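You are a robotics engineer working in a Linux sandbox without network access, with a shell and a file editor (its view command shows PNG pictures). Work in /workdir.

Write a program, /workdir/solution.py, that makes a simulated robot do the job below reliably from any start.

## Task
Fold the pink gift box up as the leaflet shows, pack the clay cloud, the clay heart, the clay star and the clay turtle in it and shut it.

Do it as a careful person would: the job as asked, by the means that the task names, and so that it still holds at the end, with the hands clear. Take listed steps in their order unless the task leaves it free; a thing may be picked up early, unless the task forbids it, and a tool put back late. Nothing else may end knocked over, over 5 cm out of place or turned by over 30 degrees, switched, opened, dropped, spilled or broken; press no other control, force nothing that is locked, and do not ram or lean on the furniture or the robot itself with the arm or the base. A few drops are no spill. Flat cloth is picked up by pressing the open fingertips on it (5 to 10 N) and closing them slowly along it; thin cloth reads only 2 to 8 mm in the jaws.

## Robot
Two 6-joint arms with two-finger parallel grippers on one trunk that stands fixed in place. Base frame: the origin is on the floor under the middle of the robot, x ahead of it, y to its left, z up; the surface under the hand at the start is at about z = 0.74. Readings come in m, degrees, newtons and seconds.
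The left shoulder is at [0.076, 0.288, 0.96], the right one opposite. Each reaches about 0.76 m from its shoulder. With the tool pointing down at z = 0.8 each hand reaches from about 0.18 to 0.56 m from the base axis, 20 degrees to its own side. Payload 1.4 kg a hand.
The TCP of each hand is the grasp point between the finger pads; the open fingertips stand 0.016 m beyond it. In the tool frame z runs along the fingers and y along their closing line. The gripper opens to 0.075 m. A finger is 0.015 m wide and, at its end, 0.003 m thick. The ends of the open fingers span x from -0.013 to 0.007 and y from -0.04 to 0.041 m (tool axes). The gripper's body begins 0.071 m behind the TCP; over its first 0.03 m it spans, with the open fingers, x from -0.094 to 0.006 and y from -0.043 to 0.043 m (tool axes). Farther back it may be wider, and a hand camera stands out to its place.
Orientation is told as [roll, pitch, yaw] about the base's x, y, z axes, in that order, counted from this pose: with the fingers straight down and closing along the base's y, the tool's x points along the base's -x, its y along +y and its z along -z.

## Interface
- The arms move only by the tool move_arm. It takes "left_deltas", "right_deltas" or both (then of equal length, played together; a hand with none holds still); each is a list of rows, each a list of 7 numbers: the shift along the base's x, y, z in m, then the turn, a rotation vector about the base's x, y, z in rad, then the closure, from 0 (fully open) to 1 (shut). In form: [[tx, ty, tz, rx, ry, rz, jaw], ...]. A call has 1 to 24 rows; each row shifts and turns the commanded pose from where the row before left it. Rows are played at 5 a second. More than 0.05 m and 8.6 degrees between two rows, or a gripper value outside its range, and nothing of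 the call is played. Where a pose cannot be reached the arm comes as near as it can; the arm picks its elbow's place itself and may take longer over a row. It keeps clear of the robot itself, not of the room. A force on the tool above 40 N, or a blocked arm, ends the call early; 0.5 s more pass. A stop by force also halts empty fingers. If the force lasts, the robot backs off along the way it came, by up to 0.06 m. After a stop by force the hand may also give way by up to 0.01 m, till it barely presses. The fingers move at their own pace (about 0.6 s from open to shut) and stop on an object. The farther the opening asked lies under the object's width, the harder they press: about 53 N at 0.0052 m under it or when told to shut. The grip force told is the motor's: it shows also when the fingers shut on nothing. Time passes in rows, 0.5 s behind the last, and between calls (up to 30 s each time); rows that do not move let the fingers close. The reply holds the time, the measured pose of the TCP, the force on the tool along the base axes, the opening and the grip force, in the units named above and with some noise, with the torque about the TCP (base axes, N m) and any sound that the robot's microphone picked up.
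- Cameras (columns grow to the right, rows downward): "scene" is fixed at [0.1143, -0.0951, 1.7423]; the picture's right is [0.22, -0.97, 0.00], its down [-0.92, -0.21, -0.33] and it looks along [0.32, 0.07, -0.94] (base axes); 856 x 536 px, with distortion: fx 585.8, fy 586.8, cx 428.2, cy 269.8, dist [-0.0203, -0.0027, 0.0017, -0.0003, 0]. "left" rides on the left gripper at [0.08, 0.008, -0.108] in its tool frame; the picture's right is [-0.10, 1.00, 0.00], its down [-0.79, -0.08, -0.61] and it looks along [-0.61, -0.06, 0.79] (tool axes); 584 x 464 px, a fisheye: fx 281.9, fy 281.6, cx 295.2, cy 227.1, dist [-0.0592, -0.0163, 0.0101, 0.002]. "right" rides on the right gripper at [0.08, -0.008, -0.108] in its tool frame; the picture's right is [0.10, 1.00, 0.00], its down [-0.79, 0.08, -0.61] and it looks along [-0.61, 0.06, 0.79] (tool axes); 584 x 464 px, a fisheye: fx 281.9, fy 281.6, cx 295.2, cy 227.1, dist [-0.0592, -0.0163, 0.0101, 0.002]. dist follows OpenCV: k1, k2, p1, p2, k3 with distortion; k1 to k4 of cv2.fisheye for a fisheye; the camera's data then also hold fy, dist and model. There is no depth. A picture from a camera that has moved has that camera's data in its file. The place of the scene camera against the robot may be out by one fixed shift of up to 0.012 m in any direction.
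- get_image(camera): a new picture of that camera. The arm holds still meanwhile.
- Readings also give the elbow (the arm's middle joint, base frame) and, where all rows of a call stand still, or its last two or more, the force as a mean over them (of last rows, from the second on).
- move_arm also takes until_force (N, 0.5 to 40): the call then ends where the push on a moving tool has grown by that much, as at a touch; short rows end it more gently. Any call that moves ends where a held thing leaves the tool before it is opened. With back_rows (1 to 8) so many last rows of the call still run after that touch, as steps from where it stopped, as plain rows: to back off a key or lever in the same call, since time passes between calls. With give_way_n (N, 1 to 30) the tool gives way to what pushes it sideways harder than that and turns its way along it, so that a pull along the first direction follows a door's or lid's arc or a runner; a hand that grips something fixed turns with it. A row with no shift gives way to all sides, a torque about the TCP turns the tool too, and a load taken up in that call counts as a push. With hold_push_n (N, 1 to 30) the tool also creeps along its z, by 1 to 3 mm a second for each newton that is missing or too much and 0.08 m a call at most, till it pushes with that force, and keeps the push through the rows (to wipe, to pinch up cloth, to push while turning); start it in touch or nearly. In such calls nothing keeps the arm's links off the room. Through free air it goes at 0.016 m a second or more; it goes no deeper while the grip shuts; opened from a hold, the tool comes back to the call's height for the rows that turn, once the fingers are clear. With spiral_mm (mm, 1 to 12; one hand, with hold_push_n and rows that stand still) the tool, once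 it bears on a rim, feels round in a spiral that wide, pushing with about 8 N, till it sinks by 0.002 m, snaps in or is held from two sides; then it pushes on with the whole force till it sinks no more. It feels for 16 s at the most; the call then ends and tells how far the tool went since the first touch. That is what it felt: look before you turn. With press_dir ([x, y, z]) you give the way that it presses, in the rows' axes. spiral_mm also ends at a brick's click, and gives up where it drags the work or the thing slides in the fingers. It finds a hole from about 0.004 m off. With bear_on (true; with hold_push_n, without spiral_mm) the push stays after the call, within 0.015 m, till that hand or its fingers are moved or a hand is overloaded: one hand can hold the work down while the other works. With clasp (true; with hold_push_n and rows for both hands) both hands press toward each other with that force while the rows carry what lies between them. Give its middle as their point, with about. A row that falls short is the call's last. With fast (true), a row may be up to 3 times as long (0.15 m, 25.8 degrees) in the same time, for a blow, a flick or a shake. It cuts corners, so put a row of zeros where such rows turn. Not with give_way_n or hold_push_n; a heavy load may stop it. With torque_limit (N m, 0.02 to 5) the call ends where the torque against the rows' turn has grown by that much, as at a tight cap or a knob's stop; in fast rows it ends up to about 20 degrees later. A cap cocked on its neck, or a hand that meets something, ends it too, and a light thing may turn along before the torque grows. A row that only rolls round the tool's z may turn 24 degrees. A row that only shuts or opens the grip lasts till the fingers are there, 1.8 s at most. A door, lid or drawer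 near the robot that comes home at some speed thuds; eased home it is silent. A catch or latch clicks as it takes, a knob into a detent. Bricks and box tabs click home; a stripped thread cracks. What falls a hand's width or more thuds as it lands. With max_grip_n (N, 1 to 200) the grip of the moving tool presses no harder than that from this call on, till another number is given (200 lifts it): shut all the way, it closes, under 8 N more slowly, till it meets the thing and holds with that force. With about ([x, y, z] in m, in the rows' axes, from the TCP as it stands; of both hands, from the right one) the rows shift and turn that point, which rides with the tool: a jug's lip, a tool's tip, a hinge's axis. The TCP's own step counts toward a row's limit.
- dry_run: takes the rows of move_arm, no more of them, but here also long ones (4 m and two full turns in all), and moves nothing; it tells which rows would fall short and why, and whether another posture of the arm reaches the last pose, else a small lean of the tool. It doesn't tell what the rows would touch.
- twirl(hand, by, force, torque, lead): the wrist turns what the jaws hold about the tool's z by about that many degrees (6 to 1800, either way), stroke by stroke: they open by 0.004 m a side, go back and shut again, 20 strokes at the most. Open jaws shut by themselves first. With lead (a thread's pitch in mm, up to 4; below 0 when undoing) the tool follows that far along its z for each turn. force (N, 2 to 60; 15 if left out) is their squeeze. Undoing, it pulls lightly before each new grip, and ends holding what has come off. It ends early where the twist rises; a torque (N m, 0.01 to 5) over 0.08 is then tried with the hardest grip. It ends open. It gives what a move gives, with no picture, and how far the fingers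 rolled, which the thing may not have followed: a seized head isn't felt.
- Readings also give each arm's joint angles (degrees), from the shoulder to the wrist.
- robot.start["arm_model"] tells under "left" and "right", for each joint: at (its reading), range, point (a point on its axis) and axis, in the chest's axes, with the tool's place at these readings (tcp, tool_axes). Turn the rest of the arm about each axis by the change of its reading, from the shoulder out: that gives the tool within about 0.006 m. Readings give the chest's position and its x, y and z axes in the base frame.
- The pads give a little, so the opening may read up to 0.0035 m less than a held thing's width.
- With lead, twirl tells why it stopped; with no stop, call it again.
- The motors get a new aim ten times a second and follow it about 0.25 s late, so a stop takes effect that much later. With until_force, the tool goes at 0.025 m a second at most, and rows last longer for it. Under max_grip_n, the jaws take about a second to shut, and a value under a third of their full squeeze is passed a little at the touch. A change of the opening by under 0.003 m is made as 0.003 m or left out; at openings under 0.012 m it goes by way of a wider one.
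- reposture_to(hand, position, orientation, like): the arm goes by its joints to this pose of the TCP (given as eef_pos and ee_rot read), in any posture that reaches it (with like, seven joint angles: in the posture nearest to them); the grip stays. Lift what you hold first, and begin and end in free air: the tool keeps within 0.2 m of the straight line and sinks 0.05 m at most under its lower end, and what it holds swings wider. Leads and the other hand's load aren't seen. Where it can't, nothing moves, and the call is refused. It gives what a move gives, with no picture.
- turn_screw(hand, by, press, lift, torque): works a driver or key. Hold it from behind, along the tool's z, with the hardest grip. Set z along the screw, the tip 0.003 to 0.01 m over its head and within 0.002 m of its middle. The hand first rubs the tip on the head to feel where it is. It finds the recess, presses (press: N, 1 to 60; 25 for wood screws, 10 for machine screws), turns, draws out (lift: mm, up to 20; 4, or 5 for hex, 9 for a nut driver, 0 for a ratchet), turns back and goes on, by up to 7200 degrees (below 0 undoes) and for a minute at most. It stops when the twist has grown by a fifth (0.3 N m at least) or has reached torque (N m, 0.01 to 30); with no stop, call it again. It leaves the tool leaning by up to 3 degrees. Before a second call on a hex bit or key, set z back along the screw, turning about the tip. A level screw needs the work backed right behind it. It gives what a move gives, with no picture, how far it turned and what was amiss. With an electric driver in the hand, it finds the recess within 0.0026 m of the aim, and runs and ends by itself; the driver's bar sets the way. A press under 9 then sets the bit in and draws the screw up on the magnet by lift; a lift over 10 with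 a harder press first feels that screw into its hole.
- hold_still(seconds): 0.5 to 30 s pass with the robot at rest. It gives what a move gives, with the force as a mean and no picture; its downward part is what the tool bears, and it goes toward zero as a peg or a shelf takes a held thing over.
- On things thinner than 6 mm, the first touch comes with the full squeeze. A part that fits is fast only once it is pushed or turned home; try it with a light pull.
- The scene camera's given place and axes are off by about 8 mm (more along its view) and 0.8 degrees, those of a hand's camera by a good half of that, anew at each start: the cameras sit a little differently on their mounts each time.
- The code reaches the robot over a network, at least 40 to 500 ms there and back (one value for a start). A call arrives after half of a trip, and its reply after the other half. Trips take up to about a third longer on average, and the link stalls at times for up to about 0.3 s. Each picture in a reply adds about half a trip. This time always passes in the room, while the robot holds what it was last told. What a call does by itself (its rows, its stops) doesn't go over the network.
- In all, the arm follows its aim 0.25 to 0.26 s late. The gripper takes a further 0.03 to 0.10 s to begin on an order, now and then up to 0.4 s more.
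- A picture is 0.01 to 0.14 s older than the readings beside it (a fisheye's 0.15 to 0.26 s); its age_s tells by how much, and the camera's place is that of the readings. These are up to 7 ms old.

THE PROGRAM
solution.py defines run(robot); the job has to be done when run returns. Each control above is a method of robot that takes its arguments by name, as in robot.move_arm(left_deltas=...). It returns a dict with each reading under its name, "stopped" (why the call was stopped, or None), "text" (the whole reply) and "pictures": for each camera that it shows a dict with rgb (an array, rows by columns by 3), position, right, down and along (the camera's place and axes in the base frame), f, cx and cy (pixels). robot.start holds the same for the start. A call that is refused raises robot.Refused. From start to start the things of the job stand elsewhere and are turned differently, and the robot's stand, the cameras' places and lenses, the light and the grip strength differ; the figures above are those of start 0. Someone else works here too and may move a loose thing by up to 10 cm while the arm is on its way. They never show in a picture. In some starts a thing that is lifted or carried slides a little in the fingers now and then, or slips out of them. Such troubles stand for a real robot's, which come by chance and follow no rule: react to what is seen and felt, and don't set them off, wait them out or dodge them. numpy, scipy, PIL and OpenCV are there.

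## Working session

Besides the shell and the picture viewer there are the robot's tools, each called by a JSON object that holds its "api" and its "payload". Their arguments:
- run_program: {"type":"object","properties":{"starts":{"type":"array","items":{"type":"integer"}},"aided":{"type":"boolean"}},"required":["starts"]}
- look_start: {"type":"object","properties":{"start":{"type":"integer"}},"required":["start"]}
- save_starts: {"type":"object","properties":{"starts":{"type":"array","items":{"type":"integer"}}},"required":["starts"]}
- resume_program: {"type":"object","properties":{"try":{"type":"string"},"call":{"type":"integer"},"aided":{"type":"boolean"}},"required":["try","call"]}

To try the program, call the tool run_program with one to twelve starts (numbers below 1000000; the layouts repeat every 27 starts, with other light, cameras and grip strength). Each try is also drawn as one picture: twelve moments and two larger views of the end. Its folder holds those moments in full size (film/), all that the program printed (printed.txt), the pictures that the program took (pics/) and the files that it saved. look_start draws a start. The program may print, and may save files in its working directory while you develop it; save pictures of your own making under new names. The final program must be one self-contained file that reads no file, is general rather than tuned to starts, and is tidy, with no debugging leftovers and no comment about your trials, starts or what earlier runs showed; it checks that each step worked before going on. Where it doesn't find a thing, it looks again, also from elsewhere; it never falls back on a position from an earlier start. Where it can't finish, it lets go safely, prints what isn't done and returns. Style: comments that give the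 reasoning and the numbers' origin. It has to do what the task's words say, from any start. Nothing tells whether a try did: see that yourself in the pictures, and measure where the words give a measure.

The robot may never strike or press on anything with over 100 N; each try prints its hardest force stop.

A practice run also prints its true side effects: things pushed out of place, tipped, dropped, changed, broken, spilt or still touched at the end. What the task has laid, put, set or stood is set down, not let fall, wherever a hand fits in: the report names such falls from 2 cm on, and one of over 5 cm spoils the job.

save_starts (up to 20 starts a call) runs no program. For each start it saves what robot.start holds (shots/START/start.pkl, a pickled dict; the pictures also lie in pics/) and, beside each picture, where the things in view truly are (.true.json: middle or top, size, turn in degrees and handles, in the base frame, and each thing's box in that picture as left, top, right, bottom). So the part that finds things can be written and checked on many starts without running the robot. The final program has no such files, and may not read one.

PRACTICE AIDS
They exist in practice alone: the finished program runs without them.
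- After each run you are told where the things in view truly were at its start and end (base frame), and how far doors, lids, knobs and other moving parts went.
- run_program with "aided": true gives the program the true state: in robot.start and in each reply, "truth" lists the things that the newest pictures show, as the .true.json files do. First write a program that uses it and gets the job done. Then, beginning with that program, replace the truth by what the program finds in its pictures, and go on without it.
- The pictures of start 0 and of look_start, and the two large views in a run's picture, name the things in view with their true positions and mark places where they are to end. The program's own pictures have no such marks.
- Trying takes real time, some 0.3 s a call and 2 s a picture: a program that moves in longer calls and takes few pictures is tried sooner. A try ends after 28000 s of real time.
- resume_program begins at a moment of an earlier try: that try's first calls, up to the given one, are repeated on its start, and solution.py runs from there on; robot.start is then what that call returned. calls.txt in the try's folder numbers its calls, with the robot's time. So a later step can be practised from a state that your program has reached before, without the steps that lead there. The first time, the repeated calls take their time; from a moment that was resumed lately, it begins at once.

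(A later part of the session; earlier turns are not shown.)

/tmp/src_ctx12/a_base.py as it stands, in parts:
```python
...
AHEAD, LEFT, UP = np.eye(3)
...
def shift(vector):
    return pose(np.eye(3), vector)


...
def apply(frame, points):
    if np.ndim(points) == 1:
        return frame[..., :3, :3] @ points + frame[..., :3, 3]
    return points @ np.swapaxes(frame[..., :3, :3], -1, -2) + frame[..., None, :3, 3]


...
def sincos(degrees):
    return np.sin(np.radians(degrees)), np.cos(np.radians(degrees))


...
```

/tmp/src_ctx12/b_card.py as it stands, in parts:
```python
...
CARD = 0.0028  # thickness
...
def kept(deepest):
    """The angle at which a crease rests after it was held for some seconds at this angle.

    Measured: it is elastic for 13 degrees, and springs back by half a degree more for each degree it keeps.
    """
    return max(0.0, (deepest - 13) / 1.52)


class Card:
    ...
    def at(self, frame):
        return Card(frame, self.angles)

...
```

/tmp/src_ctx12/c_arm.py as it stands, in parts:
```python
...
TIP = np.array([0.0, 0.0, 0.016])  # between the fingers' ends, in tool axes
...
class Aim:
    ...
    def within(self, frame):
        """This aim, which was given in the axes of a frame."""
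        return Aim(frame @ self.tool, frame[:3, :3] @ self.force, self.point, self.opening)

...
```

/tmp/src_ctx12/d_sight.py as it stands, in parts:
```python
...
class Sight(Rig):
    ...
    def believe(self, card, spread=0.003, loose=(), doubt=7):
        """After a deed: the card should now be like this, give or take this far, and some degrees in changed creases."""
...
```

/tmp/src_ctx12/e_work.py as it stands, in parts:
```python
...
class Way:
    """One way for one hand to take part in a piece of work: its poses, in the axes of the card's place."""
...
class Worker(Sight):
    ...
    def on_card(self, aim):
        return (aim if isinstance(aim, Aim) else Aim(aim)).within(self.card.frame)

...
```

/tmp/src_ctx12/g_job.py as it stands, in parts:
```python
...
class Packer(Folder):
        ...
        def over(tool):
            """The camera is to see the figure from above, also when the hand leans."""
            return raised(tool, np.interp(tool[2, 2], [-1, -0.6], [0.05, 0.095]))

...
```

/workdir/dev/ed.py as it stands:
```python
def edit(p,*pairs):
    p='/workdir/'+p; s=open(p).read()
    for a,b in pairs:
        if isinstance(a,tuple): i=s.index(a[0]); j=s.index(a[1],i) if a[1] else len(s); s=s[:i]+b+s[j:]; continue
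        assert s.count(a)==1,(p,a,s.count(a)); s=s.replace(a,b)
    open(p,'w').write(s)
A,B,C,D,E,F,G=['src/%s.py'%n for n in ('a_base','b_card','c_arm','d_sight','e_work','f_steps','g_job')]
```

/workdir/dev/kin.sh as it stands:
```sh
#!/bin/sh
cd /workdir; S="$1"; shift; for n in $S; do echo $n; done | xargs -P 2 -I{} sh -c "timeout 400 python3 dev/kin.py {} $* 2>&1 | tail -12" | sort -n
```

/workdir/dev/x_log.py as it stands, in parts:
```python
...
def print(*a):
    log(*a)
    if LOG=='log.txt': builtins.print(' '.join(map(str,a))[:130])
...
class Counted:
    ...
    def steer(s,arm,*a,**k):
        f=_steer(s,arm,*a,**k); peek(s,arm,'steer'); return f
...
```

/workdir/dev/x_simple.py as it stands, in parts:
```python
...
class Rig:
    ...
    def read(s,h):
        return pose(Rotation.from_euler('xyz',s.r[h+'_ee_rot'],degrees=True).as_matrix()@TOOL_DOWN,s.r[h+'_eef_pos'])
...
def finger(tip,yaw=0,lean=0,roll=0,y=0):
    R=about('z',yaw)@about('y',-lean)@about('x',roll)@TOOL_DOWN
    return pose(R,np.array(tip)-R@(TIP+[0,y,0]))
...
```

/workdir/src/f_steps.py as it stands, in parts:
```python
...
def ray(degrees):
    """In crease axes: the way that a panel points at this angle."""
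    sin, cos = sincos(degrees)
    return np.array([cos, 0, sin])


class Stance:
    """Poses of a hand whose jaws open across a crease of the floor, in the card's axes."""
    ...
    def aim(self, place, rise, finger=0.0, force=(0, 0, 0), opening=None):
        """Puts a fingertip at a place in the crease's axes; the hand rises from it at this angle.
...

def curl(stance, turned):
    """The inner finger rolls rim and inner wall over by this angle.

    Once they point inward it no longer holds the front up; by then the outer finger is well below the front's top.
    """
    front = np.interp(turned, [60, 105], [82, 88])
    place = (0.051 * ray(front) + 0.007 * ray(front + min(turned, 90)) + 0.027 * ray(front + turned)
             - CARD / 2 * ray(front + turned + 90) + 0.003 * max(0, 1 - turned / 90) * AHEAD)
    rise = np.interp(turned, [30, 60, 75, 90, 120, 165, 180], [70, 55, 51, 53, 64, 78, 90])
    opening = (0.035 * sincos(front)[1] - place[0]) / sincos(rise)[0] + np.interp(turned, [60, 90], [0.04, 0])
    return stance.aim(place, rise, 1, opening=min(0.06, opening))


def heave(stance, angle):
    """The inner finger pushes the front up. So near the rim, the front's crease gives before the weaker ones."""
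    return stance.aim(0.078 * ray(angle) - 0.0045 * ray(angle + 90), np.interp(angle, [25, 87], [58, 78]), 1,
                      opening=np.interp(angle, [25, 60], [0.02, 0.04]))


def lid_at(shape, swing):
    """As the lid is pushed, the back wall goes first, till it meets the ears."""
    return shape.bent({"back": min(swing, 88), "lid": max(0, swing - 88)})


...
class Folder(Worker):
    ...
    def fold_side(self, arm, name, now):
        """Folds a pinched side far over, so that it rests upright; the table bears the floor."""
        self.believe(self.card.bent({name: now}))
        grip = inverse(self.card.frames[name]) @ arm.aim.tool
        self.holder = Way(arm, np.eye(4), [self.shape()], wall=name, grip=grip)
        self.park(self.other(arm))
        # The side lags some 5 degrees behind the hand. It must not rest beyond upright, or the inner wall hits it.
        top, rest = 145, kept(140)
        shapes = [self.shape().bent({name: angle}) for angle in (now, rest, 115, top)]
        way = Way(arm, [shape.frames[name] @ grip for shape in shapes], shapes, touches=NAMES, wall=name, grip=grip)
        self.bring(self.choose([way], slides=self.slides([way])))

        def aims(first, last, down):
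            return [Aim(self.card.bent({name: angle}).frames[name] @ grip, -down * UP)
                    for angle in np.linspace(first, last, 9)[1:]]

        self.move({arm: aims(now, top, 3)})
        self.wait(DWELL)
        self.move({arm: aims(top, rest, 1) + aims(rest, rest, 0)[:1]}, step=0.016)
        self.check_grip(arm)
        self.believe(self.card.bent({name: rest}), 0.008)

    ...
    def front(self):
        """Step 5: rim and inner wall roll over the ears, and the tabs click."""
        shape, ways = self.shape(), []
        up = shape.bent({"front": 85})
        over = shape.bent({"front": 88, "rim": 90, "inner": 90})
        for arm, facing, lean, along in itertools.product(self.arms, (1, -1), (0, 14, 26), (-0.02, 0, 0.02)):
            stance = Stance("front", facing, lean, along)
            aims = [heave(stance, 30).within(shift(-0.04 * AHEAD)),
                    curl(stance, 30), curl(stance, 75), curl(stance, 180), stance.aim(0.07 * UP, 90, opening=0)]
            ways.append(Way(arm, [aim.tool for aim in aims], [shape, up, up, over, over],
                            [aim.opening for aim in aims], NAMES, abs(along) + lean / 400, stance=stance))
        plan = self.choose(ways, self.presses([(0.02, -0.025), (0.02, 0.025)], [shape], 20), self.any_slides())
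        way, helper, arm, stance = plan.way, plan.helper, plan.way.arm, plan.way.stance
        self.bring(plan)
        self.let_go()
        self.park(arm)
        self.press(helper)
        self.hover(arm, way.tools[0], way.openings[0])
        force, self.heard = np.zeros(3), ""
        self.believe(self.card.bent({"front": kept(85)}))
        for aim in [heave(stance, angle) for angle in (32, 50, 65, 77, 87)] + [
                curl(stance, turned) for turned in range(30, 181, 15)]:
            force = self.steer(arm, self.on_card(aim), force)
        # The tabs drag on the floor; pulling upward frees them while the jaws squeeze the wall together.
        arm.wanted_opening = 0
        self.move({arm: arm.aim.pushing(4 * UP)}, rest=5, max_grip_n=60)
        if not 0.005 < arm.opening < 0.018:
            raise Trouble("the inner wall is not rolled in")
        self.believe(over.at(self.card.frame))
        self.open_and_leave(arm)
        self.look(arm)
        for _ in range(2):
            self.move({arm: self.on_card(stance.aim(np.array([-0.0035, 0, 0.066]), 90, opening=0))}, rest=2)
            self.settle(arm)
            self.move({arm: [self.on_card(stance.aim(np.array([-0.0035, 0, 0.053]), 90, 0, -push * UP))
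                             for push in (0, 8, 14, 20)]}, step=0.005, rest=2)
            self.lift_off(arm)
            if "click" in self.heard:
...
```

```bash
cd /workdir; cat > /tmp/e1.py <<'EOF'
exec(open('/workdir/dev/ed.py').read())
edit(F,
(("def curl(stance","def lid_at("),
'''# Rolling the front over, step by step: the front's angle, that of rim and inner wall together, how far out on the
# inner wall the inner fingertip is (mm), how the hand rises from it, and the opening (mm; 0 puts the outer finger
# against the front). The rim has to be folded well, or the tabs hang too high. Beyond upright the front pushes the
# ears in, and the inner wall jams on them. So the front comes up only till the rim yields, leans out again while
# that is folded, and is then brought up by the outer finger.
CURL = [(32, 0, 20, 58, 22), (50, 0, 24, 63, 34), (65, 0, 30, 68, 40), (78, 4, 36, 72, 40), (88, 10, 38, 72, 40),
        (89, 30, 38, 68, 50), (85, 50, 38, 62, 60), (78, 70, 38, 57, 60), (71, 90, 38, 54, 60), (66, 106, 38, 54, 60),
        (75, 100, 32, 53, 0), (84, 96, 26, 54, 0), (85, 110, 26, 59, 0), (86, 125, 26, 66, 0), (88, 140, 26, 72, 0),
        (89, 155, 26, 76, 0), (90, 168, 26, 82, 0), (90, 180, 26, 90, 0)]


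def curl(stance, front, turned, out, rise, opening):
    place = (0.051 * ray(front) + 0.007 * ray(front + min(0.85 * turned, 90)) + out / 1000 * ray(front + turned)
             - CARD / 2 * ray(front + turned + 90) + 0.003 * max(0, 1 - turned / 90) * AHEAD)
    touching = (CARD / 2 - place @ ray(front - 90)) / sincos(rise + 90 - front)[0]
    return stance.aim(place, rise, 1, opening=opening / 1000 or touching)


'''),
(("            aims = [heave(stance, 30)","            ways.append(Way(arm, [aim.tool for aim in aims], [shape, up"),
'''            aims = [curl(stance, *CURL[0]).within(shift(-0.04 * AHEAD)), *(curl(stance, *CURL[n]) for n in (4, 10, -1)),
                    stance.aim(0.07 * UP, 90, opening=0)]
'''),
(("        for aim in [heave(stance, angle)","        # The tabs drag on the floor"),
'''        for step in CURL:
            force = self.steer(arm, self.on_card(curl(stance, *step)), force)
'''),
("""        self.believe(over.at(self.card.frame))
""","""        # Loosened, the jaws brush the inner wall down, so that its tabs catch in their slots.
        self.steer(arm, self.on_card(stance.aim(np.array([-0.0035, 0, 0.014]), 90, opening=0.0105)), np.zeros(3))
        self.believe(over.at(self.card.frame))
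"""),
("top, rest = 145, kept(140)","top, rest = 149, kept(145)"))
EOF
python /tmp/e1.py; python - <<'EOF'
exec(open('/workdir/dev/rl.py').read())
st=Stance('front',1,0)
for t in CURL:
    a=curl(st,*t); print(t,sorted([tuple((apply(a.tool,TIP+[0,s*a.opening/2,0])*1e3).round().astype(int)[[0,2]].tolist()) for s in (1,-1)]),round(a.opening*1e3))
EOF
timeout 550 python dev/u4.py 5 7 7 0.43 -0.016 -44 v=16 | sed "s/ls=.. //; s/lbe=88 rs=.. rfe=.. rbe=88 \[[^]]*\] tilt . z -*0//; s/, 'floor|right finger-*1': 2....//" | cut -c1-200
```

```text
(32, 0, 20, 58, 22) [(-170, 30), (-151, 42)] 22
(50, 0, 24, 63, 34) [(-169, 48), (-138, 63)] 34
(65, 0, 30, 68, 40) [(-160, 66), (-123, 81)] 40
(78, 4, 36, 72, 40) [(-140, 81), (-102, 94)] 40
(88, 10, 38, 72, 40) [(-119, 85), (-81, 97)] 40
(89, 30, 38, 68, 50) [(-111, 74), (-64, 93)] 50
(85, 50, 38, 62, 60) [(-110, 57), (-57, 86)] 60
(78, 70, 38, 57, 60) [(-106, 45), (-56, 77)] 60
(71, 90, 38, 54, 60) [(-105, 32), (-57, 67)] 60
(66, 106, 38, 54, 60) [(-107, 22), (-58, 58)] 60
(75, 100, 32, 53, 0) [(-91, 31), (-56, 57)] 43
(84, 96, 26, 54, 0) [(-86, 32), (-54, 55)] 40
(85, 110, 26, 59, 0) [(-85, 28), (-53, 47)] 37
(86, 125, 26, 66, 0) [(-85, 27), (-55, 41)] 32
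(88, 140, 26, 72, 0) [(-84, 26), (-58, 34)] 27
(89, 155, 26, 76, 0) [(-83, 25), (-63, 30)] 21
(90, 168, 26, 82, 0) [(-83, 25), (-68, 27)] 15
(90, 180, 26, 90, 0) [(-83, 26), (-73, 26)] 10
    plan  left [  0.43  -0.02 -64.  ] score 0.23 [1.0, 1.0, 0.35] cost 0.00 (None, 0.04) 9.5s
       17 front=43 lfe=84  {'floor|right finger-1': 22.1}
       18 front=51 rim=5 inner=4 lfe=84  {'floor|right finger-1': 22.2}
       19 front=52 rim=5 inner=4 lfe=84  {'floor|right finger-1': 22.1}
       20 front=53 rim=5 inner=4 lfe=84  {'floor|right finger-1': 22.2}
       21 front=60 rim=8 inner=7 lfe=85  {'left finger-1|inner': 1.2
       22 front=60 rim=8 inner=7 lfe=85  {'left finger-1|inner': 1.4
       23 front=60 rim=8 inner=7 lfe=85  {'left finger-1|inner': 1.5
       24 front=69 rim=11 inner=9 lfe=86  {'left finger-1|inner': 1.8
       25 front=70 rim=10 inner=9 lfe=86  {'left finger-1|inner': 2.0
       26 front=71 rim=10 inner=9 lfe=87  {'left finger-1|inner': 2.1
       27 front=79 rim=13 inner=11 lfe=88  {'left finger-1|inner': 2.5
       28 front=81 rim=13 inner=11 lfe=88  {'left finger-1|inner': 2.5
       29 front=82 rim=13 inner=11 lfe=88  {'left finger-1|inner': 2.4
       30 front=70 rim=8 inner=6 lfe=87  {'left finger1|inner': 2.4
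       31 front=68 rim=7 inner=5 lfe=86  {'left finger1|inner': 2.2
       32 front=67 rim=6 inner=5 lfe=86  {'left finger1|inner': 2.1
       33 front=62 lfe=85  {'left finger1|inner': 2.0
       34 front=62 lfe=85  {'left finger1|inner': 2.1
       35 front=58 lfe=85  {'rim|left finger1': 1.9
       36 front=58 lfe=85  {'front|left finger1': 2.5, 'rim|left finger1': 3.5
       37 front=59 lfe=85  {'front|left finger1': 6.2, 'rim|left finger1': 5.8
       38 front=56 lfe=85  {'front|left finger1': 2.0
       39 front=56 lfe=85  {'front|left finger1': 2.0
       40 front=55 lfe=85  {'front|left finger1': 2.0
       41 front=53 lfe=85  {'front|left finger1': 1.3
       42 front=52 lfe=85  {'floor|right finger-1': 22.0}
       43 front=51 lfe=85  {'left finger1|inner': 0.9
       44 front=55 lfe=85  {'front|left finger1': 2.3
       45 front=59 lfe=85  {'front|left finger1': 3.3
       46 front=62 lfe=85  {'front|left finger1': 4.0
       47 front=69 lfe=86  {'front|left finger1': 5.6
       48 front=73 lfe=87  {'front|left finger1': 6.4
       49 front=75 lfe=87  {'front|left finger1': 7.0
       50 front=81 lfe=88  {'front|left finger1': 8.1
       51 front=76 lfe=87  {'front|left finger1': 7.5
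       52 front=71 lfe=87  {'front|left finger1': 6.9
       53 front=70 lfe=87  {'front|left finger1': 7.0
       54 front=71 lfe=87  {'front|left finger1': 7.2
       55 front=72 lfe=87  {'front|left finger1': 7.5
       56 front=75 lfe=87  {'front|left finger1': 8.0
       57 front=75 lfe=87  {'front|left finger1': 8.0
       58 front=74 lfe=87  {'front|left finger1': 8.0
       59 front=77 lfe=88  {'front|left finger1': 7.9
       60 front=77 lfe=88  {'front|left finger1': 8.2
       61 front=77 lfe=88  {'front|left finger1': 8.1
       62 front=82 lfe=88  {'front|left finger1': 7.3
       63 front=82 lfe=88  {'front|left finger1': 7.4
       64 front=89 lfe=89  {'front|left finger1': 7.7
       65 front=90 lfe=89  {'front|left finger1': 7.0
       66 front=90 lfe=89  {'front|left finger1': 6.7
       67 front=90 lfe=89  {'front|left finger1': 34.5, 'rim|left finger1': 18.4, 'left finger-1|left front ear': 53.4 'front|left front ear': 37.6, 'rim|left front ear': 10.6}
front FAILED Trouble('the inner wall is not rolled in') [] front=90 lfe=89 lbe=88 rs=85 rfe=90 rbe=88 {'front|left finger1': 34.5, 'rim|left finger1': 18.4, 'left finger-1|left front ear': 53.4 'front
front  0-67 t=84 [  0.429  -0.018 -64.384] front=90 lfe=89 lbe=88 rs=85 rfe=90 rbe=88 
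wall 20.788163423538208
```

```bash
cd /workdir; cat > /tmp/e1.py <<'EOF'
exec(open('/workdir/dev/ed.py').read())
edit(F,(("CURL = [","def curl(stance"),
'''CURL = [(32, 0, 20, 58, 22), (50, 0, 20, 63, 34), (65, 0, 22, 68, 40), (78, 4, 26, 72, 40), (88, 10, 30, 72, 40),
        (90, 30, 32, 68, 50), (86, 50, 32, 62, 60), (79, 70, 32, 57, 60), (72, 90, 32, 54, 60), (66, 106, 32, 54, 60),
        (75, 100, 29, 53, 0), (84, 96, 26, 54, 0), (85, 110, 26, 59, 0), (86, 125, 26, 66, 0), (88, 140, 26, 72, 0),
        (89, 155, 26, 76, 0), (90, 168, 26, 82, 0), (90, 180, 26, 90, 0)]


'''))
EOF
python /tmp/e1.py; timeout 550 python dev/u4.py 5 7 7 0.43 -0.016 -44 v=26 | sed "s/ls=.. //; s/lbe=88 rs=.. rfe=.. rbe=88 \[[^]]*\] tilt . z -*0//; s/, 'floor|right finger-*1': 2....//" | cut -c1-150 | awk 'NR%2==0'; dev/kin.sh "0 5 9 14 19 22 26 2" | cut -c1-330
```

```text
       26 front=80 rim=12 inner=10 lfe=88  {'left finger-1|inner': 2.8, 'floor|right finger1': 12.4, 'floor|right finger-1': 9.8}
       28 front=83 rim=12 inner=10 lfe=88  {'left finger-1|inner': 2.7, 'floor|right finger1': 12.6, 'floor|right finger-1': 9.6}
       30 front=91 rim=17 inner=13 lfe=91  {'left finger-1|inner': 3.1, 'floor|right finger1': 12.6, 'floor|right finger-1': 9.3}
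       32 front=91 rim=27 inner=15 lfe=92  {'left finger-1|inner': 3.4, 'floor|right finger1': 12.8, 'floor|right finger-1': 9.2}
       34 front=87 rim=32 inner=17 lfe=89  {'left finger-1|inner': 3.4, 'floor|right finger1': 12.7, 'floor|right finger-1': 9.0}
       36 front=78 rim=49 inner=19 lfe=88  {'left finger-1|inner': 3.7, 'floor|right finger1': 12.8, 'floor|right finger-1': 9.0}
       38 front=68 rim=72 inner=21 lfe=86  {'left finger-1|inner': 3.6, 'floor|right finger1': 12.9, 'floor|right finger-1': 9.1}
       40 front=64 rim=82 inner=22 lfe=87  {'left finger-1|inner': 4.0, 'floor|right finger1': 12.8, 'floor|right finger-1': 9.1}
       42 front=60 rim=88 inner=25 lfe=90  {'front|left finger1': 5.4, 'left finger-1|inner': 8.9, 'floor|right finger1': 12.7, 'floor|right finger-1'
       44 front=65 rim=87 inner=24 lfe=91  {'front|left finger1': 5.5, 'left finger-1|inner': 5.2, 'floor|right finger1': 13.0, 'floor|right finger-1'
       46 front=73 rim=86 inner=22 lfe=89  {'front|left finger1': 6.5, 'left finger-1|inner': 4.5, 'floor|right finger1': 13.5, 'floor|right finger-1'
       48 front=85 rim=85 inner=20 lfe=89  {'front|left finger1': 7.2, 'left finger-1|inner': 3.9, 'floor|right finger1': 13.5, 'floor|right finger-1'
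       50 front=85 rim=85 inner=20 lfe=89  {'front|left finger1': 5.9, 'left finger-1|inner': 4.0, 'floor|right finger1': 13.9, 'floor|right finger-1'
       52 front=90 rim=91 inner=22 lfe=89  {'front|left finger1': 4.7, 'left finger-1|inner': 4.7, 'floor|right finger1': 14.1, 'floor|right finger-1'
       54 front=90 rim=96 inner=31 lfe=89  {'front|left finger1': 6.1, 'left finger-1|inner': 6.9, 'floor|right finger1': 14.3, 'floor|right finger-1'
       56 front=90 rim=95 inner=32 lfe=89  {'front|left finger1': 6.5, 'left finger-1|inner': 6.3, 'floor|right finger1': 14.6, 'floor|right finger-1'
       58 front=90 rim=96 inner=48 lfe=89  {'front|left finger1': 7.1, 'left finger-1|inner': 6.8, 'floor|right finger1': 14.9, 'floor|right finger-1'
       60 front=89 rim=95 inner=66 lfe=89  {'front|left finger1': 8.2, 'left finger-1|inner': 6.5, 'floor|right finger1': 15.0, 'floor|right finger-1'
       62 front=89 rim=95 inner=67 lfe=89  {'front|left finger1': 7.5, 'left finger-1|inner': 6.1, 'floor|right finger1': 15.4, 'floor|right finger-1'
       64 front=89 rim=91 inner=80 lfe=89  {'front|left finger1': 22.0, 'left finger-1|inner': 19.5, 'floor|right finger1': 15.5, 'floor|right finger-
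       66 front=89 rim=89 inner=92 lfe=89  {'front|left finger1': 51.8, 'left finger-1|inner': 54.0, 'floor|right finger1': 16.0, 'floor|right finger-
       68 front=90 rim=89 inner=91 lfe=90  {'left finger-1|inner': 0.8, 'floor|right finger1': 15.8, 'floor|right finger-1': 5.8}
       70 front=90 rim=89 inner=91 lfe=89  {'floor|right finger1': 15.9, 'floor|right finger-1': 5.9}
       72 front=90 rim=89 inner=91 lfe=90  {'floor|right finger1': 15.9, 'floor|right finger-1': 5.9}
       75 front=90 rim=89 inner=91 lfe=90  {'floor|right finger1': 15.9, 'floor|right finger-1': 5.9}
       77 front=90 rim=89 inner=91 lfe=90  {'floor|right finger1': 15.9, 'floor|right finger-1': 5.9}
front  0-78 t=99 [  0.43   -0.018 -64.547] front=90 rim=89 inner=91 lfe=90 lbe=88 rs=90 rfe=90 rbe=88 
0 ok 48s robot 1024s puclas puheas putuas putuas pustas pustas rafisi:0.92 [no way to reach it] ralesi:0.94 ralesi:-0.01 fo4ea:0.85 fo3ea:0.71 fo2ea:0.48 fo1ea:0.59 rafr:0.59 rofrov:0.03 raba:0.71 belewi:0.67 beriwi:0.70 befl:0.29 past:0.99 pacl patu pahe shli:0.71
2 ok 55s robot 1033s puheas puclas pustas pustas putuas putuas rafisi:0.91 [no way to reach it] rarisi:0.88 rarisi:-0.04 fo4ea:0.72 fo3ea:0.72 fo2ea:0.70 fo1ea:0.77 rafr:0.61 rofrov:0.05 raba:0.77 belewi:0.81 beriwi:0.69 befl:0.65 pahe:1.00 past patu pacl shli:0.69
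5 ok 64s robot 1038s puheas putuas putuas pustas pustas rafisi:0.94 [no way to reach it] rarisi:0.92 rarisi:-0.05 fo4ea:0.74 fo3ea:0.74 fo2ea:0.71 fo1ea:0.76 rafr:0.54 rofrov:0.05 raba:0.79 belewi:0.82 beriwi:0.70 befl:0.23 pacl:1.00 pahe patu past shli:0.74
9 ok 59s robot 1058s puclas puheas pustas pustas putuas putuas rafisi:0.92 [no way to reach it] ralesi:0.94 ralesi:-0.10 fo4ea:0.85 fo3ea:0.70 fo2ea:0.67 fo1ea:0.76 rafr:0.58 rofrov:0.01 raba:0.75 belewi:0.82 beriwi:0.72 befl:0.39 past:1.00 patu pacl pahe shli:0.69
14 LEFT raising the right side 7s robot 358s puheas puclas putuas pustas pustas rafisi:1.00 [no way to reach it] rarisi:0.92 [no way to reach it] rarisi [no way to reach it] rarisi [no way to reach it] rarisi [no way to reach it] rarisi
19 ok 56s robot 1008s puclas putuas pustas rafisi:0.92 [no way to reach it] rarisi:0.90 rarisi:-0.04 fo4ea:0.74 fo3ea:0.74 fo2ea:0.70 fo1ea:0.78 rafr:0.53 rofrov:0.03 raba:0.75 belewi:0.79 beriwi:0.71 befl:0.20 pahe:0.86 pacl patu past shli:0.71
22 LEFT raising the left side 6s robot 346s puclas pustas pustas putuas putuas rafisi:0.73 [no way to reach it] ralesi:0.94 [no way to reach it] ralesi [no way to reach it] ralesi [no way to reach it] ralesi [no way to reach it] ralesi
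26 LEFT raising the left side 6s robot 389s puheas puclas pustas pustas putuas putuas putuas rafisi:0.33 [no way to reach it] ralesi:1.00 [no way to reach it] ralesi [no way to reach it] ralesi [no way to reach it] ralesi [no way to reach it] ralesi
```

```bash
cd /workdir; wc -l src/*.py; ls runs | tail
```

```text
   183 src/a_base.py
   149 src/b_card.py
   297 src/c_arm.py
   425 src/d_sight.py
   370 src/e_work.py
   408 src/f_steps.py
   287 src/g_job.py
  2119 total
040_start5
041_start5
042_start5
043_start5
044_start5
045_start5
046_start5
047_start5
048_start5
049_start5
```

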